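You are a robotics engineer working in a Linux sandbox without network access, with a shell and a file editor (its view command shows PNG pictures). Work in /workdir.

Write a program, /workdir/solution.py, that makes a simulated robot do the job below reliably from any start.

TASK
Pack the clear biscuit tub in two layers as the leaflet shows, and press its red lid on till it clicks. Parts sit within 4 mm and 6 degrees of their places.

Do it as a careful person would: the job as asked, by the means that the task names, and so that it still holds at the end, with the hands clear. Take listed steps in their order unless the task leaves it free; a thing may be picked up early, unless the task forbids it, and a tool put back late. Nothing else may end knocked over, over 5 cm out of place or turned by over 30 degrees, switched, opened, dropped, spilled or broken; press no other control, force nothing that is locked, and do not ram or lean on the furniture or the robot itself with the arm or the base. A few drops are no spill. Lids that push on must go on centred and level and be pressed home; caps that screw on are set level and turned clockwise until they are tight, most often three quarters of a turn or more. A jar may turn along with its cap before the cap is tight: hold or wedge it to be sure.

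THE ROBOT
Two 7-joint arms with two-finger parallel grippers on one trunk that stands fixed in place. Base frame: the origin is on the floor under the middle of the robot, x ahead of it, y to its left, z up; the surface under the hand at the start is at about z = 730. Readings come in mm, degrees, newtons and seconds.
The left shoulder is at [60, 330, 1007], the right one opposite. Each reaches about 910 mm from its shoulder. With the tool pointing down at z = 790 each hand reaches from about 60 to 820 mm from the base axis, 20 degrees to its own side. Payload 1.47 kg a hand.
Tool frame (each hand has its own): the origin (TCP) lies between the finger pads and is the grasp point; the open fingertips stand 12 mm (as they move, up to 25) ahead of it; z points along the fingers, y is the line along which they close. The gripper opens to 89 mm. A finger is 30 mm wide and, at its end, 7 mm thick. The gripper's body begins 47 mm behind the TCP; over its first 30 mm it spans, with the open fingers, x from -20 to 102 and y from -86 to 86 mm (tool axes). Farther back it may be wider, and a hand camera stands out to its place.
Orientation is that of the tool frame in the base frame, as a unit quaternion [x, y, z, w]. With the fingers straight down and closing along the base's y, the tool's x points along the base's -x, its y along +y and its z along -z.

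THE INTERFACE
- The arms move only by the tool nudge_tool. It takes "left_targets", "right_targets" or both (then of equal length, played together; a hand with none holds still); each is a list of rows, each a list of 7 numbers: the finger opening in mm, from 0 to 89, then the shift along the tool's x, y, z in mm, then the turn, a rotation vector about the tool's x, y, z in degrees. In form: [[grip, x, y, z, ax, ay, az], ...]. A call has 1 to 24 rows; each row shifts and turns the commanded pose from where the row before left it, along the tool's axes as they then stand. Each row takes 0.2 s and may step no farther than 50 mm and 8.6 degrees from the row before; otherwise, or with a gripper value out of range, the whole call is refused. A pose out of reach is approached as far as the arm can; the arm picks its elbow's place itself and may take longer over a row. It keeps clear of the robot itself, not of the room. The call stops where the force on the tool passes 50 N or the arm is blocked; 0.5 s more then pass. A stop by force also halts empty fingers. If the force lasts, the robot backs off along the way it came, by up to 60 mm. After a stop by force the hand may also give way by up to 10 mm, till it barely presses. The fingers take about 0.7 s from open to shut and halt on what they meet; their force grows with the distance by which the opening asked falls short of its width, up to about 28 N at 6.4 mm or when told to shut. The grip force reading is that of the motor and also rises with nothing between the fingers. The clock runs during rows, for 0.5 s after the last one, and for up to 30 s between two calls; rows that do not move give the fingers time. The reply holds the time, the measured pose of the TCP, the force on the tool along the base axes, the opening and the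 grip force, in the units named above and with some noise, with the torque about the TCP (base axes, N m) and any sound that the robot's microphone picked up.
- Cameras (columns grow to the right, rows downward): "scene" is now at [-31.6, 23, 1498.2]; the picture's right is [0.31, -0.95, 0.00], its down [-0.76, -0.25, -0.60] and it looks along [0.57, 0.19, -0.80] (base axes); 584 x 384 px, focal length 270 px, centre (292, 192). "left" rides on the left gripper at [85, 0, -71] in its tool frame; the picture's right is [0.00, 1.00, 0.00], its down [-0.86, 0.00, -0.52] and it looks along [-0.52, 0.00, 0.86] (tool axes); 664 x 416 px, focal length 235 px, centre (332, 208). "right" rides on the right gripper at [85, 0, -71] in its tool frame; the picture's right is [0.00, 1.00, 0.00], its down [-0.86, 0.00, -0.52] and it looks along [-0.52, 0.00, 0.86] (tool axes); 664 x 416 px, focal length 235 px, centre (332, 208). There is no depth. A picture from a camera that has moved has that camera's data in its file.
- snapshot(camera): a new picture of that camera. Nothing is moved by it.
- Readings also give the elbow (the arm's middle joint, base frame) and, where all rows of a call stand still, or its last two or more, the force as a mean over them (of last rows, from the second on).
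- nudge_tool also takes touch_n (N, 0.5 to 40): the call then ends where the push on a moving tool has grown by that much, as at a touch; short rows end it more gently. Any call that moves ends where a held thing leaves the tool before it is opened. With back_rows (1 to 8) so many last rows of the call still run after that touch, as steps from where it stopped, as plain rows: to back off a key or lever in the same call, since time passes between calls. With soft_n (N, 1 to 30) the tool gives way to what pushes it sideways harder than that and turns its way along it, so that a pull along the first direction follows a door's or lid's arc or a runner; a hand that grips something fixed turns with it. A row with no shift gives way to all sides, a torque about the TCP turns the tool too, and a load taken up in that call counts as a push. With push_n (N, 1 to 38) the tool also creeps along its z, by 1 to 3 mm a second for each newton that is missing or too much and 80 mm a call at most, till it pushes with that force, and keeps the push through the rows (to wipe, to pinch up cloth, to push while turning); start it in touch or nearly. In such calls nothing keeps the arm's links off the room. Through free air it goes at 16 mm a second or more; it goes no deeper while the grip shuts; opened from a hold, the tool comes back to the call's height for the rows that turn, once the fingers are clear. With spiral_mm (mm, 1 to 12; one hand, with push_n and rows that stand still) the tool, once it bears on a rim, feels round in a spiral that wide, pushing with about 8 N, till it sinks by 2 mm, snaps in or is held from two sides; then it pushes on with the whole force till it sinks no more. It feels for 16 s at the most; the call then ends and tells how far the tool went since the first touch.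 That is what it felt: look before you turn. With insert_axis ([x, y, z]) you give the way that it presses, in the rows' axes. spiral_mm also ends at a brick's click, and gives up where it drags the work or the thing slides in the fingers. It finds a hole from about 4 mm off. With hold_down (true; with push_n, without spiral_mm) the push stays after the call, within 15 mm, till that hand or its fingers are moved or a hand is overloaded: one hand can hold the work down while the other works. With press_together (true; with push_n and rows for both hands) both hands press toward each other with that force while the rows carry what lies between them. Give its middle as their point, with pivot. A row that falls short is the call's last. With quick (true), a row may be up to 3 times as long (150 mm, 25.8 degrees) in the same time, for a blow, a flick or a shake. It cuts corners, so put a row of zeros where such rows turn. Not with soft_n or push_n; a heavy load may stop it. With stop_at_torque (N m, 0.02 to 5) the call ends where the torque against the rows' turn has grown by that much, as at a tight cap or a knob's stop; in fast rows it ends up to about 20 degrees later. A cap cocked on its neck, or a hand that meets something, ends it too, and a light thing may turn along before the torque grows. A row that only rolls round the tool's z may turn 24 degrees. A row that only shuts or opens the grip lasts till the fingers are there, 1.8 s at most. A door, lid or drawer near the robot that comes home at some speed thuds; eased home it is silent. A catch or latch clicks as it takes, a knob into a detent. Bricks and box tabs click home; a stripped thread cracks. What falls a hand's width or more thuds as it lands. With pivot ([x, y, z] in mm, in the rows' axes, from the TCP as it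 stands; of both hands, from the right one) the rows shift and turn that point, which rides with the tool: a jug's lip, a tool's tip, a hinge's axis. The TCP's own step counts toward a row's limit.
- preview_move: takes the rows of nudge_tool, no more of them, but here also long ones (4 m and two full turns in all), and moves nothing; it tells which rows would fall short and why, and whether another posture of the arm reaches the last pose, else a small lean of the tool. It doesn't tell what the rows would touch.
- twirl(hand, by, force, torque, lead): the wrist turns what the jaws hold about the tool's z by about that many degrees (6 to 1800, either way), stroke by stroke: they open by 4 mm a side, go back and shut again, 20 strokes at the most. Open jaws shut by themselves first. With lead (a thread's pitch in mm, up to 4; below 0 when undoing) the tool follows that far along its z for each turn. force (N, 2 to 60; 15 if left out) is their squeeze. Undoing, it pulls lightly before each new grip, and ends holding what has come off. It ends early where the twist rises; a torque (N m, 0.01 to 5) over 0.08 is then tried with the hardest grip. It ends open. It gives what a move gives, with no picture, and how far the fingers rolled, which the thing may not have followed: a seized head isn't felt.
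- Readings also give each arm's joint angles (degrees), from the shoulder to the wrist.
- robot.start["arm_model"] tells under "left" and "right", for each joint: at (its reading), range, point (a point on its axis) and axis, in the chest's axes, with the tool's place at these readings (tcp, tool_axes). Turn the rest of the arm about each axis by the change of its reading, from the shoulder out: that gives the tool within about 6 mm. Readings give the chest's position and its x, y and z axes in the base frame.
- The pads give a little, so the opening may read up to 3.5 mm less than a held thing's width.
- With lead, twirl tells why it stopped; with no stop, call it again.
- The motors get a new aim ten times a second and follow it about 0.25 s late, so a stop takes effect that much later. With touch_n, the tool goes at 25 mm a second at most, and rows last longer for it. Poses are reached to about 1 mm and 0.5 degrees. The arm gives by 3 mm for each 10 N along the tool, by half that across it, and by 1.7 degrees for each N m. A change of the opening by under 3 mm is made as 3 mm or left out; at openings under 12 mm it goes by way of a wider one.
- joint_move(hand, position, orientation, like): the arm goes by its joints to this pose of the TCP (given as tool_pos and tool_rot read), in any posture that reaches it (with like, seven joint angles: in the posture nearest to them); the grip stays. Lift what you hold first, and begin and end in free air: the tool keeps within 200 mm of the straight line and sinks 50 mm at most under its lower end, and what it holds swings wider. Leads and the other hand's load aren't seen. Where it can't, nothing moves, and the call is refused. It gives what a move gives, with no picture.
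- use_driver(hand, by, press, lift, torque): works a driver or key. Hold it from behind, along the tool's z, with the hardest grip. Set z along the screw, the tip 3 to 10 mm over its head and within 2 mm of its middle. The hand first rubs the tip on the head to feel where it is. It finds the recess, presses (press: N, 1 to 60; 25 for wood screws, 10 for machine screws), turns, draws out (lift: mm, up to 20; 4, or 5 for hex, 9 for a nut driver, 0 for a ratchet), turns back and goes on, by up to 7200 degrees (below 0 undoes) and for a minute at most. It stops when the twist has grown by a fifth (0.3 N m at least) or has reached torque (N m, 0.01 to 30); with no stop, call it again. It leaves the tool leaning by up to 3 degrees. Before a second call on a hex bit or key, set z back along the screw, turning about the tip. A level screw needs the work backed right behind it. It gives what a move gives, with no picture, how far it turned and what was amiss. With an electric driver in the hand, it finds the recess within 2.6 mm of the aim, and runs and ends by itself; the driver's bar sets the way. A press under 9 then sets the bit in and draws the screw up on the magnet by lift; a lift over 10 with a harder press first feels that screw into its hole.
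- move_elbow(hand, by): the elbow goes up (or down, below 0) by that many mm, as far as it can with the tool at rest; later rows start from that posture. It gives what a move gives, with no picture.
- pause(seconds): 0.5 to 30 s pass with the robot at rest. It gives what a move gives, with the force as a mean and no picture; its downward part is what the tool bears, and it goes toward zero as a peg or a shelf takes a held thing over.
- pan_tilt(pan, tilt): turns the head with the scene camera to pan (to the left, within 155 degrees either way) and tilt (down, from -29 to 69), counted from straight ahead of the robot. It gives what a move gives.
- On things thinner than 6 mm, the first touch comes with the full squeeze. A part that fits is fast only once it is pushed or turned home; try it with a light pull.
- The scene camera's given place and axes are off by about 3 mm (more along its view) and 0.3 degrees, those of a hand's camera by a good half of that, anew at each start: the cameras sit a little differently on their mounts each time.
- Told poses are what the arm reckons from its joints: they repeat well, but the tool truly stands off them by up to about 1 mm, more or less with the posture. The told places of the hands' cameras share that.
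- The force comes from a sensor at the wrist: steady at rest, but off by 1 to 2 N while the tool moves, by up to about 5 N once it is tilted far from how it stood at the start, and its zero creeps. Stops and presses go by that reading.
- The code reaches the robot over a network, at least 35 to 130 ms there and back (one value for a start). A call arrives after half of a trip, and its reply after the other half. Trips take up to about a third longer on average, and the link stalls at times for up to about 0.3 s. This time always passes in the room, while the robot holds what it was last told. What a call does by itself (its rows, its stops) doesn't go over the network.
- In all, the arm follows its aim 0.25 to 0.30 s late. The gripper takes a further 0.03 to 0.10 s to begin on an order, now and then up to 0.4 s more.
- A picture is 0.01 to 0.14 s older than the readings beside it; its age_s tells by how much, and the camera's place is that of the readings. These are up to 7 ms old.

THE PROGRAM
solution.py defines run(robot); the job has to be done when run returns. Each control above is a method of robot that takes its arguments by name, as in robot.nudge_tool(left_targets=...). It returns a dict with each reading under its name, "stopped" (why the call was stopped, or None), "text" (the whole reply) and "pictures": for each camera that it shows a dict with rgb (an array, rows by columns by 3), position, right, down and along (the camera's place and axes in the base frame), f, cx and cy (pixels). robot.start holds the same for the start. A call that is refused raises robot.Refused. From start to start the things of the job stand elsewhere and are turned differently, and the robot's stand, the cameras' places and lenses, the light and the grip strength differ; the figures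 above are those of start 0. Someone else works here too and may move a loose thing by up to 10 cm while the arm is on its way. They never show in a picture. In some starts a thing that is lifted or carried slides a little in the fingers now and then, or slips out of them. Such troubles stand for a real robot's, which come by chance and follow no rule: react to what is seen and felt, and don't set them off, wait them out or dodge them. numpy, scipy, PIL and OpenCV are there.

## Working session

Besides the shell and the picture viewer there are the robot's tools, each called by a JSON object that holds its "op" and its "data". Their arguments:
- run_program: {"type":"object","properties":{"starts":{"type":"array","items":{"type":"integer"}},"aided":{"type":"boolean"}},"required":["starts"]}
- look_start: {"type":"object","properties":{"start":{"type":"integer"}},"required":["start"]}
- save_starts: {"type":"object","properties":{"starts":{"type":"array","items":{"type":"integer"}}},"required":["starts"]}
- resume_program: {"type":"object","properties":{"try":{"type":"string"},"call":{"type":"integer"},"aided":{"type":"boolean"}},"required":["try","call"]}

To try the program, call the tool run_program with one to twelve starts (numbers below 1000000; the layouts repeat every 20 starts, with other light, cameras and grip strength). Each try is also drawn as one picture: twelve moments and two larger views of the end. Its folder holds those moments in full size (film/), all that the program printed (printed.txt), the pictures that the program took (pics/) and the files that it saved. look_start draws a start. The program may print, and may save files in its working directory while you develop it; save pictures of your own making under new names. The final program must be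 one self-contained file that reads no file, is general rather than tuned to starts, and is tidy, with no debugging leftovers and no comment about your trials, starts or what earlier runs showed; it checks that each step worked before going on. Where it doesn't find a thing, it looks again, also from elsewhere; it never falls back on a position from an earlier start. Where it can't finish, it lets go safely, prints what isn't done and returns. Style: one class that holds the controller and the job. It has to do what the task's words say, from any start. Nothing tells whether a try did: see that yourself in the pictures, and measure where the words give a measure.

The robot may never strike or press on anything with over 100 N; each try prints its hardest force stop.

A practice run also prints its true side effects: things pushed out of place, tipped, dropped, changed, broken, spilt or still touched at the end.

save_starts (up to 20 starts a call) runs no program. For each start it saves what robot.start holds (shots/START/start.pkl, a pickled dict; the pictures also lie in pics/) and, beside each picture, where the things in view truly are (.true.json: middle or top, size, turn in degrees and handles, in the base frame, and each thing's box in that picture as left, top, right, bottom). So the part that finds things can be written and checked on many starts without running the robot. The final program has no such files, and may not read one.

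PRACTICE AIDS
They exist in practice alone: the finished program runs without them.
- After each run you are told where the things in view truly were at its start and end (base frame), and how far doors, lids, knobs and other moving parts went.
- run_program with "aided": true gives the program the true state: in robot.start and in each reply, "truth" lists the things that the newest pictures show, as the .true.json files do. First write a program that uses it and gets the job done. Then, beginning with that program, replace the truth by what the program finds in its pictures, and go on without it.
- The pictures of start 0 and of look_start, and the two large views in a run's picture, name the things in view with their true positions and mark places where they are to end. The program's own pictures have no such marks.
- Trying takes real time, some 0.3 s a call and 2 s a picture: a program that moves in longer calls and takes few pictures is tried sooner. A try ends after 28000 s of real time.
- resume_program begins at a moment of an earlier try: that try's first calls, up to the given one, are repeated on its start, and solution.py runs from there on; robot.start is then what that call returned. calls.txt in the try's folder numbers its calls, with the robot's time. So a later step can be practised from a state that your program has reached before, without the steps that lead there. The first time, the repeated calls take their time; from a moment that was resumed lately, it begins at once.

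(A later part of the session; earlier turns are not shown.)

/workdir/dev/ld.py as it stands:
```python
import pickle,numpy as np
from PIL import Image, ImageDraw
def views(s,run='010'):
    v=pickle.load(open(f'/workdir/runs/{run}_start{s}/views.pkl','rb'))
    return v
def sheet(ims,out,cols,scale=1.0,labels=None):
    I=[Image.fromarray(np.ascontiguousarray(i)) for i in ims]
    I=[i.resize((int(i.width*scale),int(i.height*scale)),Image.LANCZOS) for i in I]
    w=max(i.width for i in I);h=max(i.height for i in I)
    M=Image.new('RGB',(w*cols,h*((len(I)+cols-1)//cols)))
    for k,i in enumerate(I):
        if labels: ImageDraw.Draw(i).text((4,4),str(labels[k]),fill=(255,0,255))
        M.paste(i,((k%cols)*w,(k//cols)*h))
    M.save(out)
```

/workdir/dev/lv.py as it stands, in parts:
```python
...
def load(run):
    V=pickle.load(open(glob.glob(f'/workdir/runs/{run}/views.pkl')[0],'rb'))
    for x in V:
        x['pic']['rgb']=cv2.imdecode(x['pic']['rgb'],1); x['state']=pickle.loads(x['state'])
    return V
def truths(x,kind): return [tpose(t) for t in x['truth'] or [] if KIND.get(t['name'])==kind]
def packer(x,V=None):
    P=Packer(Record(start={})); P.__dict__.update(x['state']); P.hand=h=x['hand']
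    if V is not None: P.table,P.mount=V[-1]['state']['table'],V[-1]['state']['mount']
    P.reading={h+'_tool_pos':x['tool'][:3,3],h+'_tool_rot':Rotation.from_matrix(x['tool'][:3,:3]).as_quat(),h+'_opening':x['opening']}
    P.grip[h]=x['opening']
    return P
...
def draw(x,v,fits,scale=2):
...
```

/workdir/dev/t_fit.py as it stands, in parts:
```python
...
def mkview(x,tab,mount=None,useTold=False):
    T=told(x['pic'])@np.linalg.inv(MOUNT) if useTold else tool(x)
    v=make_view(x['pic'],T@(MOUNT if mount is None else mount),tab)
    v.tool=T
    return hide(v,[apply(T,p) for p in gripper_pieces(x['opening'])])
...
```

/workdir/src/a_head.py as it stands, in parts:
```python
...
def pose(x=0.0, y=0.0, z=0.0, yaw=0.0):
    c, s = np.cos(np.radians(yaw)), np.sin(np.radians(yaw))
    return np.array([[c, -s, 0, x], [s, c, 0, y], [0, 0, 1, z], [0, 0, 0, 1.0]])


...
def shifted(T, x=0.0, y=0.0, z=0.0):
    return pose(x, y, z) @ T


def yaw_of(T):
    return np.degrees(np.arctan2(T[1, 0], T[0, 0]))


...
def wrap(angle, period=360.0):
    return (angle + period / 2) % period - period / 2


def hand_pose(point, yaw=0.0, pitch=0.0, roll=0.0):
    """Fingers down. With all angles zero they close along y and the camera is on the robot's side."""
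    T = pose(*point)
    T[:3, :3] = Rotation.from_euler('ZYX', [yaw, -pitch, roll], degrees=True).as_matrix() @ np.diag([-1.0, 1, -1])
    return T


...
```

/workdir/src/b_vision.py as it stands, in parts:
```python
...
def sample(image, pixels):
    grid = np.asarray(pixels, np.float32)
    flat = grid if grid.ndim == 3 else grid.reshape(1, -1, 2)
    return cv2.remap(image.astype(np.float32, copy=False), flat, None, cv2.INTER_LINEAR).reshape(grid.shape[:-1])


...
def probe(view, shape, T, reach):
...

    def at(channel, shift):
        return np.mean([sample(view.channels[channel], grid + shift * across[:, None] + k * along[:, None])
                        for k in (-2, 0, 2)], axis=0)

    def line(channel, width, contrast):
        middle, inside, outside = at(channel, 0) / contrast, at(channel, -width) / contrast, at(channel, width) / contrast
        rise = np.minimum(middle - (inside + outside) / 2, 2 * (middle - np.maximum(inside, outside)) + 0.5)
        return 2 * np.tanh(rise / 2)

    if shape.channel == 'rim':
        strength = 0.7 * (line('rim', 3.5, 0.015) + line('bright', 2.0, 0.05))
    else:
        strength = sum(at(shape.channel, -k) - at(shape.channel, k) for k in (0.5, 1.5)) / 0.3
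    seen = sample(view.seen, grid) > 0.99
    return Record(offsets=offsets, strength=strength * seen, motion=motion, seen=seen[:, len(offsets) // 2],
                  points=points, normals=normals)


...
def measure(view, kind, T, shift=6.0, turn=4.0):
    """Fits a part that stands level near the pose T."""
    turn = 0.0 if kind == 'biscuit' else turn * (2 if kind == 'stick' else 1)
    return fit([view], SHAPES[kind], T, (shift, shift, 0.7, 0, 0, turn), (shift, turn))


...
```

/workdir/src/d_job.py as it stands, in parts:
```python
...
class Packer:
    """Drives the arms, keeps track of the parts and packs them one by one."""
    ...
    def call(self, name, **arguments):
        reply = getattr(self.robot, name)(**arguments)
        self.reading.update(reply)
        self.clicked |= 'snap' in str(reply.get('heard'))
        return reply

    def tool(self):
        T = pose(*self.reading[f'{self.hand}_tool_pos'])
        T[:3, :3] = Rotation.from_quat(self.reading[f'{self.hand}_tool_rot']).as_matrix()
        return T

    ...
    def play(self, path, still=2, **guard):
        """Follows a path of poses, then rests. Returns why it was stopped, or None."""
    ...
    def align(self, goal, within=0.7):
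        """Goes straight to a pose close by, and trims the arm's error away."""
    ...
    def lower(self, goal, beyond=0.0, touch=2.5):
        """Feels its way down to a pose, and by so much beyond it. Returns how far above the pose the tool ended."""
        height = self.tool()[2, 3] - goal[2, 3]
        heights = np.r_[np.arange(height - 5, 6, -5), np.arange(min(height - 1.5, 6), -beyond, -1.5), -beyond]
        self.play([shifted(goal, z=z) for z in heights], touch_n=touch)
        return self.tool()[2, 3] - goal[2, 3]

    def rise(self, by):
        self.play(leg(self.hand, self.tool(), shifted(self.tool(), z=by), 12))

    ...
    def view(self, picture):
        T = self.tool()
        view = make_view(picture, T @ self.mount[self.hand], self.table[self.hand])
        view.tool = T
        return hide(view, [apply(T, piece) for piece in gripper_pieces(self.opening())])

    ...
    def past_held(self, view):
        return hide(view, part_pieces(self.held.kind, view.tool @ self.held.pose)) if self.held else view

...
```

{"op": "run_program", "data": {"starts": [0,1,2,3], "aided": true}}

```text
start 0: the program ran to its end; ended at 36 s after 22 calls; force stops 0; side effects: tub lower is still touched; picture: runs/015_start0/film.png
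truly, at the start (base frame, mm): biscuit tub middle [633.0, 88.0, 761.0], turned -94.0 degrees; well insert middle [490.0, 411.0, 744.0], turned 70.0 degrees; ribbed insert middle [660.0, 334.0, 741.0], turned -90.0 degrees; pineapple biscuit middle [545.0, -61.0, 745.0], turned 90.0 degrees; pineapple biscuit middle [546.0, -120.0, 745.0], turned 130.0 degrees; pineapple biscuit middle [546.0, -179.0, 745.0], turned 170.0 degrees; pineapple biscuit middle [487.0, -61.0, 745.0], turned -150.0 degrees; pineapple biscuit middle [487.0, -120.0, 745.0], turned -110.0 degrees; pineapple biscuit middle [487.0, -179.0, 745.0], turned -70.0 degrees; cheese stick middle [496.0, 229.0, 741.0], turned -95.0 degrees; cheese stick middle [488.0, 183.0, 741.0], turned -104.0 degrees; cheese stick middle [480.0, 136.0, 741.0], turned -97.0 degrees; cheese stick middle [472.0, 90.0, 741.0], turned -106.0 degrees; tub lid middle [660.0, -105.0, 747.0], turned -90.0 degrees; cheese stick sheet middle [484.0, 159.0, 734.0], turned -100.0 degrees; biscuit sheet middle [516.0, -120.0, 734.0], turned -90.0 degrees
truly, at the end (base frame, mm): biscuit tub middle [632.0, 88.0, 761.0], turned -95.0 degrees; well insert middle [632.0, 87.0, 806.0], turned 85.0 degrees; ribbed insert middle [660.0, 334.0, 741.0], turned -90.0 degrees; pineapple biscuit middle [545.0, -61.0, 745.0], turned 90.0 degrees; pineapple biscuit middle [546.0, -120.0, 745.0], turned 130.0 degrees; pineapple biscuit middle [546.0, -179.0, 745.0], turned 170.0 degrees; pineapple biscuit middle [487.0, -61.0, 745.0], turned -150.0 degrees; pineapple biscuit middle [487.0, -120.0, 745.0], turned -110.0 degrees; pineapple biscuit middle [487.0, -179.0, 745.0], turned -70.0 degrees; cheese stick middle [496.0, 229.0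, 741.0], turned -95.0 degrees; cheese stick middle [488.0, 183.0, 741.0], turned -104.0 degrees; cheese stick middle [480.0, 136.0, 741.0], turned -97.0 degrees; cheese stick middle [472.0, 90.0, 741.0], turned -106.0 degrees; tub lid middle [660.0, -105.0, 747.0], turned -90.0 degrees; cheese stick sheet middle [484.0, 159.0, 734.0], turned -100.0 degrees; leaflet middle [829.0, 120.0, 863.0], turned -90.0 degrees
T 21 the well insert caught on something 57 mm above its place
Not done: the well insert caught on something 57 mm above its place
calls 21 pics 7 real 29 robot 35.4 click False

start 1: the program ran to its end; ended at 68 s after 43 calls; force stops 0; side effects: tub lower is still touched; nastar is still touched; picture: runs/015_start1/film.png
truly, at the start (base frame, mm): biscuit tub middle [563.0, 7.0, 761.0], turned -94.0 degrees; well insert middle [451.0, 213.0, 744.0], turned 72.0 degrees; ribbed insert middle [607.0, 212.0, 741.0], turned 85.0 degrees; pineapple biscuit middle [470.0, -209.0, 745.0], turned 90.0 degrees; pineapple biscuit middle [470.0, -268.0, 745.0], turned 130.0 degrees; pineapple biscuit middle [471.0, -327.0, 745.0], turned 170.0 degrees; pineapple biscuit middle [411.0, -209.0, 745.0], turned -150.0 degrees; pineapple biscuit middle [411.0, -268.0, 745.0], turned -110.0 degrees; pineapple biscuit middle [412.0, -327.0, 745.0], turned -70.0 degrees; cheese stick middle [428.0, 53.0, 741.0], turned -84.0 degrees; cheese stick middle [429.0, 6.0, 741.0], turned -93.0 degrees; cheese stick middle [429.0, -41.0, 741.0], turned -86.0 degrees; cheese stick middle [430.0, -88.0, 741.0], turned -95.0 degrees; tub lid middle [586.0, -254.0, 747.0], turned -88.0 degrees; biscuit sheet middle [441.0, -268.0, 734.0], turned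 -90.0 degrees; cheese stick sheet middle [429.0, -18.0, 734.0], turned -89.0 degrees
truly, at the end (base frame, mm): biscuit tub middle [563.0, 7.0, 761.0], turned -94.0 degrees; well insert middle [564.0, 6.0, 748.0], turned 86.0 degrees; ribbed insert middle [607.0, 212.0, 741.0], turned 85.0 degrees; pineapple biscuit middle [597.0, 55.0, 749.0], turned 122.0 degrees; pineapple biscuit middle [470.0, -268.0, 745.0], turned 130.0 degrees; pineapple biscuit middle [471.0, -327.0, 745.0], turned 170.0 degrees; pineapple biscuit middle [411.0, -209.0, 745.0], turned -150.0 degrees; pineapple biscuit middle [411.0, -268.0, 745.0], turned -110.0 degrees; pineapple biscuit middle [412.0, -327.0, 745.0], turned -70.0 degrees; cheese stick middle [428.0, 53.0, 741.0], turned -84.0 degrees; cheese stick middle [429.0, 6.0, 741.0], turned -93.0 degrees; cheese stick middle [429.0, -41.0, 741.0], turned -86.0 degrees; cheese stick middle [430.0, -88.0, 741.0], turned -95.0 degrees; tub lid middle [586.0, -254.0, 747.0], turned -88.0 degrees; cheese stick sheet middle [429.0, -18.0, 734.0], turned -89.0 degrees; leaflet middle [779.0, -30.0, 863.0], turned -90.0 degrees
T 41 the pineapple biscuit caught on something 3 mm above its place
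Not done: the pineapple biscuit caught on something 3 mm above its place
calls 41 pics 11 real 50 robot 67.5 click False

start 2: the program ran to its end; ended at 39 s after 25 calls; force stops 0; side effects: tub lower is still touched; picture: runs/015_start2/film.png
truly, at the start (base frame, mm): biscuit tub middle [627.0, 113.0, 761.0], turned 93.0 degrees; well insert middle [484.0, 310.0, 744.0], turned -92.0 degrees; ribbed insert middle [637.0, 340.0, 741.0], turned -104.0 degrees; pineapple biscuit middle [542.0, -80.0, 745.0], turned 88.0 degrees; pineapple biscuit middle [540.0, -139.0, 745.0], turned 128.0 degrees; pineapple biscuit middle [539.0, -198.0, 745.0], turned 168.0 degrees; pineapple biscuit middle [483.0, -78.0, 745.0], turned -152.0 degrees; pineapple biscuit middle [482.0, -137.0, 745.0], turned -112.0 degrees; pineapple biscuit middle [480.0, -196.0, 745.0], turned -72.0 degrees; cheese stick middle [488.0, 178.0, 741.0], turned -81.0 degrees; cheese stick middle [491.0, 131.0, 741.0], turned -90.0 degrees; cheese stick middle [494.0, 85.0, 741.0], turned -83.0 degrees; cheese stick middle [497.0, 38.0, 741.0], turned -92.0 degrees; tub lid middle [660.0, -105.0, 747.0], turned -90.0 degrees; biscuit sheet middle [511.0, -138.0, 734.0], turned -92.0 degrees; cheese stick sheet middle [493.0, 108.0, 734.0], turned -86.0 degrees
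truly, at the end (base frame, mm): biscuit tub middle [627.0, 113.0, 761.0], turned 93.0 degrees; well insert middle [627.0, 113.0, 749.0], turned -87.0 degrees; ribbed insert middle [637.0, 340.0, 741.0], turned -104.0 degrees; pineapple biscuit middle [542.0, -80.0, 745.0], turned 88.0 degrees; pineapple biscuit middle [540.0, -139.0, 745.0], turned 128.0 degrees; pineapple biscuit middle [539.0, -198.0, 745.0], turned 168.0 degrees; pineapple biscuit middle [483.0, -78.0, 745.0], turned -152.0 degrees; pineapple biscuit middle [482.0, -137.0, 745.0], turned -112.0 degrees; pineapple biscuit middle [480.0, -196.0, 745.0], turned -72.0 degrees; cheese stick middle [488.0, 178.0, 741.0], turned -81.0 degrees; cheese stick middle [491.0, 131.0, 741.0], turned -90.0 degrees; cheese stick middle [494.0, 85.0, 741.0], turned -83.0 degrees; cheese stick middle [497.0, 38.0, 741.0], turned -92.0 degrees; tub lid middle [660.0, -105.0, 747.0], turned -90.0 degrees; cheese stick sheet middle [493.0, 108.0, 734.0], turned -86.0 degrees; leaflet middle [829.0, 120.0, 863.0], turned -90.0 degrees
T 24 the well insert caught on something 5 mm above its place
Not done: the well insert caught on something 5 mm above its place
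calls 24 pics 7 real 30 robot 38.8 click False

start 3: the program ran to its end; ended at 67 s after 43 calls; force stops 0; side effects: nastar is still touched; picture: runs/015_start3/film.png
truly, at the start (base frame, mm): biscuit tub middle [688.0, 97.0, 761.0], turned -86.0 degrees; well insert middle [541.0, 280.0, 744.0], turned -178.0 degrees; ribbed insert middle [696.0, 288.0, 741.0], turned -90.0 degrees; pineapple biscuit middle [584.0, -87.0, 745.0], turned 89.0 degrees; pineapple biscuit middle [583.0, -146.0, 745.0], turned 129.0 degrees; pineapple biscuit middle [581.0, -205.0, 745.0], turned 169.0 degrees; pineapple biscuit middle [526.0, -86.0, 745.0], turned -151.0 degrees; pineapple biscuit middle [524.0, -145.0, 745.0], turned -111.0 degrees; pineapple biscuit middle [523.0, -204.0, 745.0], turned -71.0 degrees; cheese stick middle [533.0, 154.0, 741.0], turned -86.0 degrees; cheese stick middle [532.0, 107.0, 741.0], turned -95.0 degrees; cheese stick middle [531.0, 60.0, 741.0], turned -88.0 degrees; cheese stick middle [530.0, 13.0, 741.0], turned -97.0 degrees; tub lid middle [704.0, -172.0, 747.0], turned -93.0 degrees; biscuit sheet middle [553.0, -145.0, 734.0], turned -91.0 degrees; cheese stick sheet middle [532.0, 83.0, 734.0], turned -91.0 degrees
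truly, at the end (base frame, mm): biscuit tub middle [688.0, 97.0, 761.0], turned -86.0 degrees; well insert middle [687.0, 97.0, 748.0], turned -86.0 degrees; ribbed insert middle [696.0, 288.0, 741.0], turned -90.0 degrees; pineapple biscuit middle [714.0, 151.0, 748.0], turned 134.0 degrees; pineapple biscuit middle [583.0, -146.0, 745.0], turned 129.0 degrees; pineapple biscuit middle [581.0, -205.0, 745.0], turned 169.0 degrees; pineapple biscuit middle [526.0, -86.0, 745.0], turned -151.0 degrees; pineapple biscuit middle [524.0, -145.0, 745.0], turned -111.0 degrees; pineapple biscuit middle [523.0, -204.0, 745.0], turned -71.0 degrees; cheese stick middle [533.0, 154.0, 741.0], turned -86.0 degrees; cheese stick middle [532.0, 107.0, 741.0], turned -95.0 degrees; cheese stick middle [531.0, 60.0, 741.0], turned -88.0 degrees; cheese stick middle [530.0, 13.0, 741.0], turned -97.0 degrees; tub lid middle [704.0, -172.0, 747.0], turned -93.0 degrees; cheese stick sheet middle [532.0, 83.0, 734.0], turned -91.0 degrees; leaflet middle [887.0, 61.0, 863.0], turned -89.0 degrees
T 41 the pineapple biscuit caught on something 3 mm above its place
Not done: the pineapple biscuit caught on something 3 mm above its place
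calls 41 pics 12 real 51 robot 66.7 click False
```

```bash
cd /workdir; cat > dev/lg.sh <<'E'
#!/bin/bash
# lg.sh run from to [filter]
awk -v a=${2:-0} -v b=${3:-9999} '$1>=a && $1<=b' /workdir/runs/$1/dev.log | grep -v can_reach | grep -E "${4:-.}" | sed 's/  */ /g; s/\[ /[/g; s/ \]/]/g; s/stopped in row/row/; s/the force on the tool changed by as much as was asked.*/touch/; s/nudge_tool //' | cut -c1-190
E
chmod +x dev/lg.sh; dev/lg.sh 015_start0 7; echo; dev/lg.sh 015_start2 7; echo; dev/lg.sh 015_start1 14 41 'fit|lower|plan'
```

```text
7 snap 2 l [614.8 111.3 900.1] [0.1 9.9 -0.2]
7 locate tub 1 [(633, 88, 730, 0.73)]
7 choose_plan == wells [491. 412.4 730.3] left w10 take [70.4 0. 0.] put [85.7 -0. 0.] cost 0.5
9 snap 3 l [490.8 413. 831.4] [70.5 0.1 -0.3]
9 fit wells 1 [490.5 411.1 730.2] y70.2 t0.0 d [-1.4 0.1 -0.1 0. -0. -0.2] sh 0.96 vis 0.82 dbt 0.09 ERR [0.5 0.1 0.2] 0.2 tilt 0
10 align [-0.1 -0.3 -0.1 0.3 -0.2 0.2]
11 snap 4 l [490.2 411.1 789.] [70.4 -0.2 0.3]
11 fit wells 2 [490.5 410.8 730.2] y70.2 t0.0 d [-0.2 -0.1 -0. -0. -0. -0.1] sh 0.96 vis 0.82 dbt 0.08 ERR [0.5 -0.2 0.2] 0.2 tilt 0
11 fit wells 1 [490.5 410.7 730.2] y70.1 t0.0 d [-0.4 -0.2 -0.1 -0. -0. -0.1] sh 0.97 vis 0.82 dbt 0.07 ERR [0.5 -0.3 0.2] 0.1 tilt 0
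12 align [-0.4 0.1 -0.1 -0.2 0.1 -0.3]
13 lower h -0.5 xy [0.3 0.3] F [-0.1, 0.1, 0.0] M [0.0, -0.02, 0.0]
14 set_grip 0.0 -> 10.1 27.7
16 snap 5 l [647.3 101.5 839.6] [85.4 -0. 0.3]
16 fit wells 1 [647. 101.2 805.] y85.5 t0.8 d [-0.3 0. 0.3 0.5 -0. 0.1] sh 0.96 vis 0.79 dbt 0.76 ERR [-1. -0.8 0.] -0.5 tilt 0
16 fit tub 1 [631.7 86.9 730.1] y-94.5 t0.0 d [1. -1.2 0.1 0. 0. -0.2] sh 0.85 vis 0.62 dbt 0.19 ERR [-1.3 -1.1 0.1] -0.5 tilt 0
18 align [0.3 0.1 -0.2 -0.2 -0.1 0.1]
19 snap 6 l [631.6 87.5 831.4] [85.5 -0.1 -0.7]
19 fit wells 1 [631.8 87.1 797.] y85.6 t0.6 d [-0. 0.1 0.1 -0.4 0. -0.] sh 0.96 vis 0.79 dbt 0.74 ERR [-0.2 -0.9 1.] -0.4 tilt 1
20 align [0. -0.3 -0.3 0.2 0.1 0.1]
21 ! [631.9 86.6 825.9] F [-0.3, 0.1, -0.8] M [-0.02, -0.04, 0.0] open 10.1 row 3 (left hand): touch
21 lower h 57.5 xy [0.1 -0.5] F [-0.3, 0.1, -0.8] M [-0.02, -0.04, 0.0]
21 TROUBLE the well insert caught on something 57 mm above its place

7 snap 2 l [580.5 114.2 899.2] [-0.1 9.8 0.1]
7 locate tub 1 [(627, 114, 729, 0.76)]
7 choose_plan == wells [484. 311. 729.6] left w10 take [87.5 -0. 0.] put [92.8 -0. 0.] cost 0.6
9 snap 3 l [483.9 311.3 830.8] [87.6 0. -0.2]
9 fit wells 1 [483.6 310.4 729.9] y87.5 t0.0 d [-0.6 0.3 0.3 0. -0. -0.] sh 0.95 vis 0.80 dbt 0.09 ERR [-0.4 0.4 -0.1] -0.5 tilt 0
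10 align [-0.2 1. -0.1 -0.2 0. 0.1]
11 snap 4 l [484.6 310.1 788.7] [87.6 0. -0.2]
11 fit wells 2 [483.9 310.3 730.1] y87.5 t0.0 d [-0.1 -0.3 0.2 -0. -0. 0.] sh 0.96 vis 0.81 dbt 0.07 ERR [-0.1 0.3 0.1] -0.5 tilt 0
11 fit wells 1 [484. 310.2 730.] y87.5 t0.0 d [-0.2 -0.4 0.1 -0. -0. 0.] sh 0.96 vis 0.82 dbt 0.07 ERR [0. 0.2 0.] -0.5 tilt 0
12 align [-0.1 -0.5 0.4 0.3 -0. 0.]
13 lower h 0.4 xy [-0.3 -0.3] F [-0.1, 0.0, 0.3] M [0.0, -0.03, 0.0]
14 set_grip 0.0 -> 9.9 27.9
16 snap 5 l [611.6 129.1 840.8] [92.4 0.1 0.2]
16 fit wells 1 [613.5 129.4 805.5] y92.4 t0.2 d [0.1 -2.1 -0.4 -0. 0.1 -0.1] sh 0.56 vis 0.80 dbt 1.00 ERR [2.5 0.4 5.5] 0.4 tilt 0
16 fit tub 1 [627. 113.3 730.1] y-86.8 t0.0 d [0.7 -0.1 0.1 0. -0. 0.4] sh 0.74 vis 0.62 dbt 0.19 ERR [0. 0.3 0.1] 0.2 tilt 0
18 align [0.8 -0.2 0.2 -0.2 -0.1 0.2]
19 snap 6 l [626.8 114. 832.1] [93.4 -0.1 -0.2]
19 fit wells 1 [629. 114.2 796.8] y93.4 t0.3 d [0.2 -2.1 -0.4 -0. -0. -0.] sh 0.56 vis 0.80 dbt 1.00 ERR [2. 0.2 4.8] 0.4 tilt 0
23 align [-0.2 -0.2 0.5 -0.2 -0.1 -0.3]
24 ! [627.3 112.9 774.1] F [-0.1, 0.3, 0.6] M [-0.06, -0.06, 0.01] open 9.9 row 15 (left hand): touch
24 lower h 5.2 xy [0.3 -0.4] F [-0.1, 0.3, 0.6] M [-0.06, -0.06, 0.01]
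24 TROUBLE the well insert caught on something 5 mm above its place

15 fit wells 1 [577.1 21. 804.9] y85.6 t1.0 d [0.3 0.2 -0.4 -0.7 0.3 -0.2] sh 0.96 vis 0.79 dbt 0.53 ERR [0.1 -0. 0.9] -0.4 tilt 0
15 fit tub 1 [563. 7. 730.1] y-94.3 t0.0 d [-0. 0.3 0.1 -0. -0. -0.5] sh 0.83 vis 0.63 dbt 0.20 ERR [-0. 0. 0.1] -0.3 tilt 0
18 fit wells 1 [562.2 7.5 796.5] y85.5 t0.4 d [0. 0.2 -0.1 -0.5 0. -0.] sh 0.95 vis 0.79 dbt 0.56 ERR [-0.8 -0.5 1.5] -0.5 tilt 1
23 lower h 0.7 xy [-0.2 -0.5] F [0.0, 0.0, 0.6] M [-0.02, -0.05, 0.01]
26 fit wells 1 [563.6 6. 733.4] y-93.9 t0.0 d [1. 0.7 -0.6 0. -0. 0.4] sh 0.90 vis 0.84 dbt 0.11 ERR [-0.4 -0. -0.6] 0.1 tilt 0
26 choose_plan == biscuit [470.5 -208.3 733.9] left w28 take [-10. 10. 5.] put [21.1 10. 5.] cost 9.0
28 fit biscuit 1 [468.6 -208.7 734.3] y-0.0 t0.0 d [-1.9 -0.3 0.3 0. 0. -0.] sh 1.00 vis 1.00 dbt 0.48 ERR [-1.4 0.3 0.3] tilt 0
30 fit biscuit 2 [467.7 -208.5 735.5] y-0.0 t0.0 d [-0.9 0.1 1.3 -0. -0. -0.] sh 0.93 vis 1.00 dbt 0.47 ERR [-2.3 0.5 1.5] tilt 0
30 fit biscuit 1 [468.5 -208.5 734.6] y-0.0 t0.0 d [-0.1 0.1 0.3 -0. -0. -0.] sh 0.77 vis 1.00 dbt 0.55 ERR [-1.5 0.5 0.6] tilt 0
35 lower h -0.7 xy [-0.5 -0.1] F [0.1, -0.2, 0.3] M [0.03, 0.01, 0.01]
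38 fit wells 1 [563.7 6.2 733.5] y-93.8 t0.0 d [-0.3 0. 0.1 -0. 0. 0.1] sh 0.95 vis 0.83 dbt 0.09 ERR [-0.3 0.2 -0.5] 0.2 tilt 0
41 lower h 3.2 xy [0.3 0.2] F [0.2, -0.4, 0.4] M [0.01, 0.0, 0.0]
```

```bash
cd /workdir && cat src/a_head.py src/b_vision.py src/c_plan.py src/d_job.py > solution.py && cat >> solution.py <<'E'
def run(robot):
    np.set_printoptions(precision=2,suppress=True)
    P=Packer(robot); P.grip['left']=0; P.call('snapshot',camera='left')
    def tr(n): 
        t=[t for t in P.reading['truth'] if t['name']==n][0]; return np.array([*t['centre'],t['yaw'],t['tilt']])
    out=open('e.log','w')
    def st(tag): print(tag,(P.tool()[:3,3]-G[:3,3]).round(1),'F',P.reading['left_force'],'M',P.reading['left_moment'],'tub',tr('biscuit tub')[[0,1,3]],'ins',tr('well insert'),file=out)
    T0=P.tool(); off=tr('well insert')[:2]-T0[:2,3]
    for d in ((0,0,0),(-1.5,0,0),(2,0,0),(-2.5,0,0),(0,2,0),(0,-2.5,0),(3.5,0,0),(2,2,0),(0,0,2),(0,0,-3)):
        t=tr('biscuit tub'); G=hand_pose((t[0]-off[0]+d[0],t[1]-off[1]+d[1],826),t[3]%180+d[2])
        P.align(shifted(G,z=5),0.4); st(d)
        h=P.lower(shifted(G,z=-8)); st('  t2.5')
        for f in (4,8):
            if P.tool()[2,3]>820:
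                P.call('nudge_tool',left_targets=[[0,0,0,0,0,0,0]]*2)
                P.play([shifted(P.tool(),z=-f*0.4),shifted(P.tool(),z=-f*0.8)],still=3); st('  p%d'%f)
                P.play([shifted(P.tool(),z=f*0.8 if P.tool()[2,3]>822 else 0)])
        P.rise(12)
E
```

```text
(no output)
```

{"op": "resume_program", "data": {"try": "015_start0", "call": 20, "aided": true}}

```text
start 0: the program ran to its end; ended at 178 s after 107 calls; force stops 0; side effects: tub lower is still touched; picture: runs/016_start0/film.png
truly, at the start (base frame, mm): biscuit tub middle [633.0, 88.0, 761.0], turned -94.0 degrees; well insert middle [490.0, 411.0, 744.0], turned 70.0 degrees; ribbed insert middle [660.0, 334.0, 741.0], turned -90.0 degrees; pineapple biscuit middle [545.0, -61.0, 745.0], turned 90.0 degrees; pineapple biscuit middle [546.0, -120.0, 745.0], turned 130.0 degrees; pineapple biscuit middle [546.0, -179.0, 745.0], turned 170.0 degrees; pineapple biscuit middle [487.0, -61.0, 745.0], turned -150.0 degrees; pineapple biscuit middle [487.0, -120.0, 745.0], turned -110.0 degrees; pineapple biscuit middle [487.0, -179.0, 745.0], turned -70.0 degrees; cheese stick middle [496.0, 229.0, 741.0], turned -95.0 degrees; cheese stick middle [488.0, 183.0, 741.0], turned -104.0 degrees; cheese stick middle [480.0, 136.0, 741.0], turned -97.0 degrees; cheese stick middle [472.0, 90.0, 741.0], turned -106.0 degrees; tub lid middle [660.0, -105.0, 747.0], turned -90.0 degrees; cheese stick sheet middle [484.0, 159.0, 734.0], turned -100.0 degrees; biscuit sheet middle [516.0, -120.0, 734.0], turned -90.0 degrees
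truly, at the end (base frame, mm): biscuit tub middle [634.0, 88.0, 761.0], turned -94.0 degrees; well insert middle [634.0, 88.0, 819.0], turned 83.0 degrees; ribbed insert middle [660.0, 334.0, 741.0], turned -90.0 degrees; pineapple biscuit middle [545.0, -61.0, 745.0], turned 90.0 degrees; pineapple biscuit middle [546.0, -120.0, 745.0], turned 130.0 degrees; pineapple biscuit middle [546.0, -179.0, 745.0], turned 170.0 degrees; pineapple biscuit middle [487.0, -61.0, 745.0], turned -150.0 degrees; pineapple biscuit middle [487.0, -120.0, 745.0], turned -110.0 degrees; pineapple biscuit middle [487.0, -179.0, 745.0], turned -70.0 degrees; cheese stick middle [496.0, 229.0, 741.0], turned -95.0 degrees; cheese stick middle [488.0, 183.0, 741.0], turned -104.0 degrees; cheese stick middle [480.0, 136.0, 741.0], turned -97.0 degrees; cheese stick middle [472.0, 90.0, 741.0], turned -106.0 degrees; tub lid middle [660.0, -105.0, 747.0], turned -90.0 degrees; leaflet middle [829.0, 120.0, 863.0], turned -90.0 degrees; cheese stick sheet middle [484.0, 159.0, 734.0], turned -100.0 degrees
```

```bash
cd /workdir && cat runs/016_start0/e.log | sed 's/  */ /g'
```

```text
(0, 0, 0) [-0.2 -0.1 5.1] F [-0.1, 0.1, -0.8] M [-0.01, -0.02, 0.0] tub [633. 88. -94.] ins [633. 88. 811. 86. 0.]
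 t2.5 [ 0.5 0.2 -8.6] F [0.0, 0.0, -0.4] M [0.0, 0.0, 0.01] tub [633. 88. -94.] ins [633. 88. 797. 87. 0.]
(-1.5, 0, 0) [-0.1 0.3 4.8] F [-0.2, 0.2, -0.7] M [-0.04, -0.04, 0.01] tub [633. 88. -94.] ins [631. 88. 811. 87. 0.]
 t2.5 [ 0.4 -1.4 0.6] F [-0.1, 0.0, -0.4] M [-0.03, -0.03, 0.0] tub [633. 88. -94.] ins [632. 87. 807. 86. 0.]
 p4 [ 0. -0.5 -2.8] F [-0.2, 0.1, -0.8] M [-0.01, -0.02, 0.01] tub [633. 88. -94.] ins [631. 88. 803. 86. 0.]
 p8 [ 0.1 -0.6 -5.7] F [-0.1, 0.1, -0.7] M [-0.01, -0.02, -0.01] tub [633. 88. -94.] ins [632. 87. 800. 86. 0.]
(2, 0, 0) [-0.3 0.2 4.8] F [-0.1, 0.2, -0.7] M [-0.02, -0.01, 0.0] tub [633. 88. -94.] ins [634. 88. 811. 86. 0.]
 t2.5 [ 0.2 -0.3 0.4] F [0.0, 0.3, -0.2] M [-0.02, -0.04, 0.01] tub [633. 88. -94.] ins [635. 88. 806. 86. 0.]
 p4 [ 1.4 -0.6 -0.3] F [0.5, -0.3, 2.8] M [0.0, -0.22, -0.01] tub [633. 88. -94.] ins [636. 88. 805. 86. 1.]
 p8 [ 1.6 -0.3 -1.1] F [-1.5, 0.9, 5.1] M [0.01, -0.29, 0.04] tub [633. 88. -94.] ins [637. 88. 805. 86. 2.]
(-2.5, 0, 0) [ 0. -0.3 4.9] F [0.0, -0.1, -0.8] M [0.01, 0.01, 0.0] tub [633. 88. -94.] ins [631. 88. 811. 86. 1.]
 t2.5 [-0.2 0. 0.6] F [0.0, 0.1, -0.3] M [0.03, 0.03, 0.0] tub [633. 88. -94.] ins [630. 88. 807. 86. 0.]
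 p4 [ 0.5 -0.4 -0.1] F [-0.4, 0.2, 3.6] M [0.04, 0.24, -0.01] tub [633. 88. -94.] ins [631. 88. 806. 86. 1.]
 p8 [ 0.9 -0.4 -1.1] F [0.4, -0.2, 5.7] M [0.05, 0.31, 0.03] tub [633. 88. -94.] ins [631. 88. 805. 86. 1.]
(0, 2, 0) [-0.7 -0.3 4.7] F [0.0, 0.2, -0.6] M [-0.01, 0.01, 0.01] tub [633. 88. -94.] ins [632. 90. 811. 86. 1.]
 t2.5 [0.3 0.5 0.6] F [-0.1, 0.2, -0.6] M [-0.03, 0.0, -0.01] tub [633. 88. -94.] ins [633. 91. 806. 86. 0.]
 p4 [1.4 0.2 0.2] F [-0.9, 0.1, 4.1] M [0.36, -0.01, 0.08] tub [633. 88. -94.] ins [634. 90. 806. 86. 0.]
 p8 [ 0.7 -0.3 -2.9] F [-0.9, -0.3, 4.8] M [0.4, 0.02, 0.08] tub [633. 88. -94.] ins [634. 90. 803. 86. 2.]
(0, -2.5, 0) [ 0.2 -0.3 5.5] F [0.0, 0.2, -0.5] M [-0.02, 0.0, 0.01] tub [633. 88. -94.] ins [633. 85. 812. 86. 2.]
 t2.5 [ 0.3 -0.6 3.2] F [-0.2, 0.1, 0.1] M [-0.09, 0.03, -0.01] tub [633. 88. -94.] ins [633. 85. 809. 86. 2.]
 p4 [0.7 0.4 2.3] F [-0.4, 0.8, 3.6] M [-0.32, 0.09, -0.05] tub [633. 88. -94.] ins [634. 86. 808. 86. 1.]
 p8 [ 0.4 -0.1 0.8] F [-1.0, 0.5, 4.8] M [-0.43, 0.09, -0.07] tub [633. 88. -94.] ins [633. 85. 807. 86. 1.]
(3.5, 0, 0) [-0.2 -0.2 5.4] F [0.1, 0.3, -0.6] M [-0.03, 0.01, 0.0] tub [633. 88. -94.] ins [636. 88. 812. 86. 1.]
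 t2.5 [ 0.3 -0.2 1.5] F [-0.1, 0.0, -0.3] M [-0.04, -0.02, -0.02] tub [633. 88. -94.] ins [637. 88. 808. 86. 1.]
 p4 [ 0.5 -0.1 -0.1] F [0.7, 0.1, 2.5] M [-0.3, -0.15, 0.03] tub [633. 88. -94.] ins [637. 88. 806. 86. 1.]
 p8 [ 1.1 -0.1 -1. ] F [-0.6, 0.8, 4.1] M [-0.35, -0.21, -0.01] tub [633. 88. -94.] ins [638. 88. 805. 86. 2.]
(2, 2, 0) [ 0.4 -0.4 5.5] F [0.2, 0.2, -0.7] M [0.0, 0.01, 0.01] tub [633. 88. -94.] ins [635. 90. 812. 86. 1.]
 t2.5 [0. 0.2 0.5] F [-0.1, 0.3, 0.0] M [-0.08, -0.03, -0.02] tub [633. 88. -94.] ins [635. 90. 807. 86. 1.]
 p4 [ 0.3 -0.2 0.1] F [-0.4, 0.5, 2.6] M [-0.27, -0.15, -0.02] tub [633. 88. -94.] ins [635. 90. 806. 86. 0.]
 p8 [ 0.8 0.1 -2.2] F [-1.6, 0.1, 4.6] M [0.41, 0.0, 0.07] tub [634. 88. -94.] ins [635. 90. 804. 86. 2.]
(0, 0, 2) [-0.1 -0.2 5.4] F [0.0, 0.4, -0.7] M [-0.04, 0.0, -0.02] tub [634. 88. -94.] ins [634. 88. 812. 88. 1.]
 t2.5 [0.5 0.5 1.3] F [0.1, 0.1, -0.2] M [-0.04, -0.04, 0.0] tub [634. 88. -94.] ins [634. 89. 808. 88. 1.]
 p4 [ 0.4 -0.1 0. ] F [0.3, 0.2, 2.6] M [-0.31, -0.21, 0.01] tub [634. 88. -94.] ins [635. 88. 806. 88. 1.]
 p8 [ 1.2 0.4 -1.2] F [-0.7, 0.7, 4.8] M [-0.37, -0.23, -0.03] tub [634. 88. -94.] ins [635. 88. 805. 88. 2.]
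(0, 0, -3) [-0.1 0.4 5. ] F [0.0, 0.3, -0.4] M [-0.02, 0.0, 0.02] tub [634. 88. -94.] ins [634. 88. 811. 83. 1.]
 t2.5 [ 0. -0.5 0.8] F [0.2, 0.3, 0.2] M [-0.09, 0.03, 0.01] tub [634. 88. -94.] ins [634. 88. 807. 83. 1.]
 p4 [ 0.7 -0.3 0.2] F [-0.7, 1.0, 3.9] M [-0.32, 0.1, -0.06] tub [634. 88. -94.] ins [635. 87. 806. 83. 0.]
 p8 [ 0.9 -0.9 0.2] F [-2.0, 0.4, 7.8] M [-0.21, 0.15, -0.04] tub [634. 88. -94.] ins [635. 87. 806. 83. 0.]
```

```bash
cd /workdir && cat > /tmp/t18.py <<'E'
exec(open('/workdir/dev/lv.py').read().split("if __name__")[0])
V=load('015_start0'); x=V[5]; P=packer(x); v=P.past_held(P.view(x['pic']))
r=measure(v,'tub',truths(x,'tub')[0],3,1.5); print(r.pose[:3,3])
e,left,found=r.dbg; e=e[0]
for n in ((1,0),(-1,0),(0,1),(0,-1)):
    m=(e.normals[:,:2]@n>0.99)&found; print(n,m.sum(),left[m].round(1))
a=draw(x,v,[r],3)[700:1248,500:1500]
b=cv2.resize(x['pic']['rgb'],None,fx=3,fy=3,interpolation=cv2.INTER_CUBIC)[::-1,::-1][700:1248,500:1500]
sheet([a,b],'/tmp/m.png',1)
E
python3 /tmp/t18.py
```

```text
[631.69  86.87 730.11]
(1, 0) 32 [ 0.1  0.2  0.2  0.1 -0.  -0.2 -0.2 -0.2 -0.2 -0.2 -0.3 -0.2 -0.2 -0.2 -0.2 -0.2 -0.1  0.   0.4  0.7  0.6  0.7  0.3  0.5  0.6  0.5  0.5  0.3  0.1  0.1 -0.1 -0.2]
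(-1, 0) 0 []
(0, 1) 3 [1.5 1.5 1.5]
(0, -1) 42 [-0.   0.  -0.2 -0.  -0.   0.1  0.2  0.   0.1  0.   0.1  0.1 -0.2 -0.   0.1 -0.  -0.   0.  -0.   0.1  0.1 -0.   0.1  0.1  0.   0.1  0.   0.1 -0.   0.1  0.3 -0.   0.1 -0.3 -0.3 -1.2 -0.7 -1.6 -1.6
 -1.5 -0.9 -0.5]
```

View /tmp/m.png

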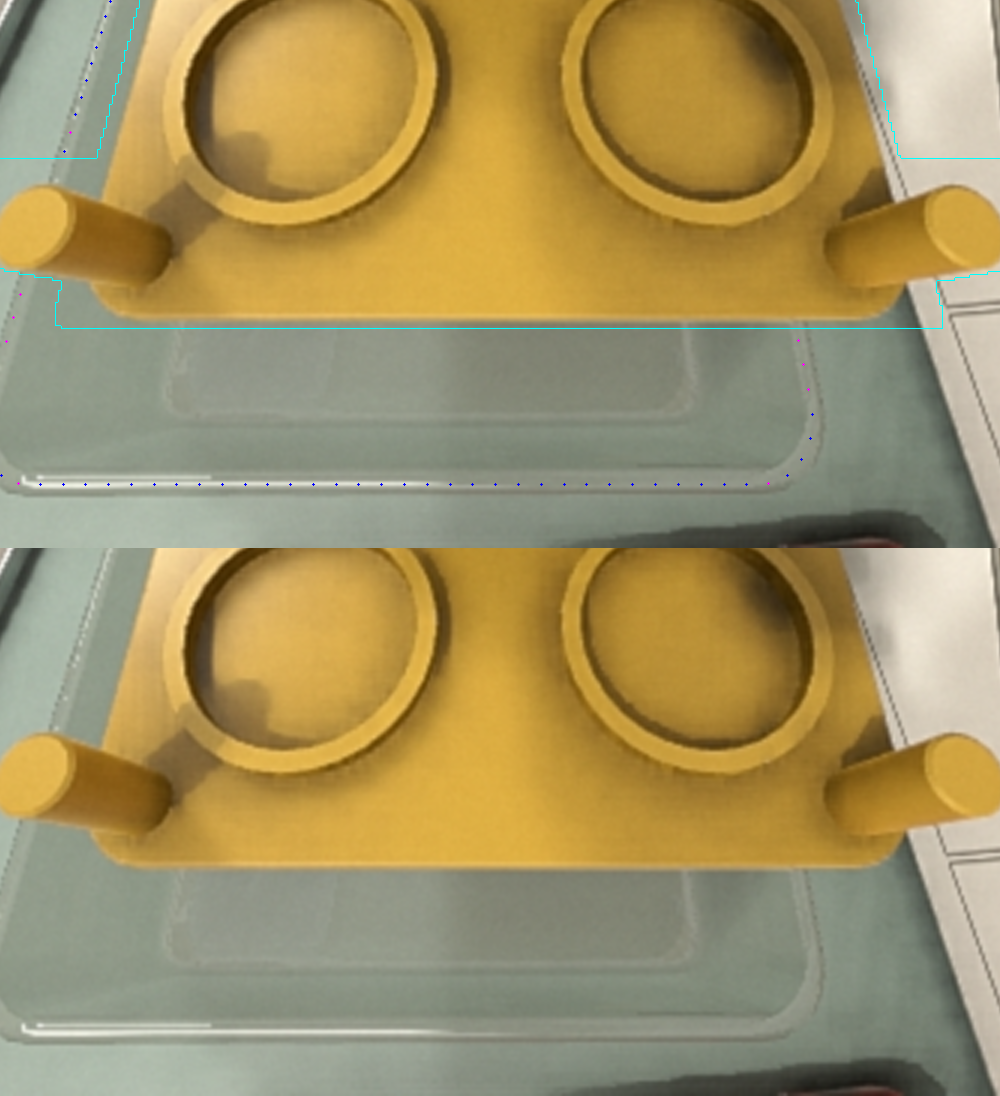

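```bash
cd /workdir && python3 - <<'E'
s=open('src/b_vision.py').read()
old=s[s.index("    def at(channel, shift):"):s.index("    seen = sample(view.seen, grid) > 0.99")]
new='''    def at(channel, shift):
        moved = grid + (across * np.reshape(shift, (-1, 1)))[:, None]
        return np.mean([sample(view.channels[channel], moved + k * along[:, None]) for k in (-2, 0, 2)], axis=0)

    def band(channel, contrast):
        half = RP[0] * np.linalg.norm(motion[:, :3], axis=1)
        inside, outside = at(channel, -half - RP[1]), at(channel, half + RP[1])
        ground = (inside + outside) / 2 + RP[2] * abs(inside - outside)
        return np.mean([np.tanh((at(channel, k * half) - ground) / contrast) for k in (-RP[3], 0, RP[3])], axis=0)

    if shape.channel == 'rim':
        strength = RP[4] * band('rim', RP[5]) + RP[6] * band('bright', RP[7])
    else:
        strength = sum(at(shape.channel, -k) - at(shape.channel, k) for k in (0.5, 1.5)) / 0.3
'''
open('/tmp/b_old.py','w').write(s)
open('src/b_vision.py','w').write(s.replace(old,new))
E
cat > /tmp/t19.py <<'E'
exec(open('/workdir/dev/t_fit.py').read())
newprobe=probe
ns={}; exec(open('/workdir/src/a_head.py').read()+open('/tmp/b_old.py').read(),ns)
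D=pickle.load(open('/tmp/tubviews2.pkl','rb'))
W=[(T,[mkview(x,tab,M) for k,x in enumerate(XX) if k!=3]) for s,tab,M,T,XX in D]
def ev(name):
    E=[];S=[];Z=[];R=[]
    for T,vs in W:
        O=[]
        for v in vs:
            r=measure(v,'tub',T@pose(1.5,-1,0,0.5),3,1.5); S.append(r.share); Z.append(r.pose[2,3]-730)
            e,left,found=r.dbg; e=e[0]; mm=left/np.linalg.norm(e.motion[:,:2],axis=1); R+=list(mm[found])
            O.append([*(r.pose-T)[:2,3],wrap(yaw_of(r.pose)-yaw_of(T))])
        if T is not None and len(E)>=0: E.append(np.array(O)-np.mean(O,0))
    A=np.concatenate(E[8:]); B=np.concatenate(E[:8])
    print(name,'sd',A.std(0),B.std(0),'share',np.percentile(S,(0,10,50)),'z %.2f %.2f'%(np.mean(Z),np.std(Z)),'res %.3f'%np.std(R))
probe=ns['probe']; ev('old'); probe=newprobe
for RP in ((1.5,1.2,0.25,0.55,1.5,0.02,1.5,0.05),(1.5,1.2,0.25,0.55,3,0.02,0,0.05),(1.5,1.2,0.25,0.55,0,0.02,3,0.05),(1.5,0.6,0.25,0.55,1.5,0.02,1.5,0.05),(1.5,1.2,0.5,0.55,1.5,0.02,1.5,0.05),(1.5,1.2,0,0.55,1.5,0.02,1.5,0.05),(1.2,1.0,0.25,0.6,1.5,0.012,1.5,0.03),(1.5,0.3,0.25,0.5,1.5,0.012,1.5,0.03)): ev(RP)
E
python3 /tmp/t19.py
```

```text
old sd [0.2  0.25 0.07] nan share [0.81 0.81 0.92] z -0.36 0.29 res 0.234
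(1.5, 1.2, 0.25, 0.55, 1.5, 0.02, 1.5, 0.05) sd [0.8  0.29 0.37] nan share [0.52 0.68 0.78] z 0.16 0.35 res 0.392
(1.5, 1.2, 0.25, 0.55, 3, 0.02, 0, 0.05) sd [0.86 0.26 0.3 ] nan share [0.63 0.71 0.91] z -0.20 0.28 res 0.345
(1.5, 1.2, 0.25, 0.55, 0, 0.02, 3, 0.05) sd [1.33 1.98 0.31] nan share [0.5  0.58 0.71] z 0.31 0.47 res 0.444
(1.5, 0.6, 0.25, 0.55, 1.5, 0.02, 1.5, 0.05) sd [0.54 0.31 0.32] nan share [0.6  0.69 0.83] z -0.36 0.39 res 0.363
(1.5, 1.2, 0.5, 0.55, 1.5, 0.02, 1.5, 0.05) sd [0.78 0.28 0.37] nan share [0.39 0.47 0.62] z -0.14 0.32 res 0.377
(1.5, 1.2, 0, 0.55, 1.5, 0.02, 1.5, 0.05) sd [0.66 0.38 0.3 ] nan share [0.73 0.8  0.91] z 0.39 0.32 res 0.368
(1.2, 1.0, 0.25, 0.6, 1.5, 0.012, 1.5, 0.03) sd [0.25 0.28 0.08] nan share [0.68 0.76 0.89] z -0.40 0.34 res 0.336
(1.5, 0.3, 0.25, 0.5, 1.5, 0.012, 1.5, 0.03) sd [0.23 0.27 0.07] nan share [0.76 0.81 0.91] z -0.45 0.34 res 0.275
numpy/_core/fromnumeric.py:3860: RuntimeWarning: Mean of empty slice.
  return _methods._mean(a, axis=axis, dtype=dtype,
numpy/_core/_methods.py:144: RuntimeWarning: invalid value encountered in scalar divide
  ret = ret.dtype.type(ret / rcount)
numpy/_core/_methods.py:222: RuntimeWarning: Degrees of freedom <= 0 for slice
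  ret = _var(a, axis=axis, dtype=dtype, out=out, ddof=ddof,
numpy/_core/_methods.py:180: RuntimeWarning: invalid value encountered in divide
  arrmean = um.true_divide(arrmean, div, out=arrmean,
numpy/_core/_methods.py:214: RuntimeWarning: invalid value encountered in scalar divide
  ret = ret.dtype.type(ret / rcount)
```

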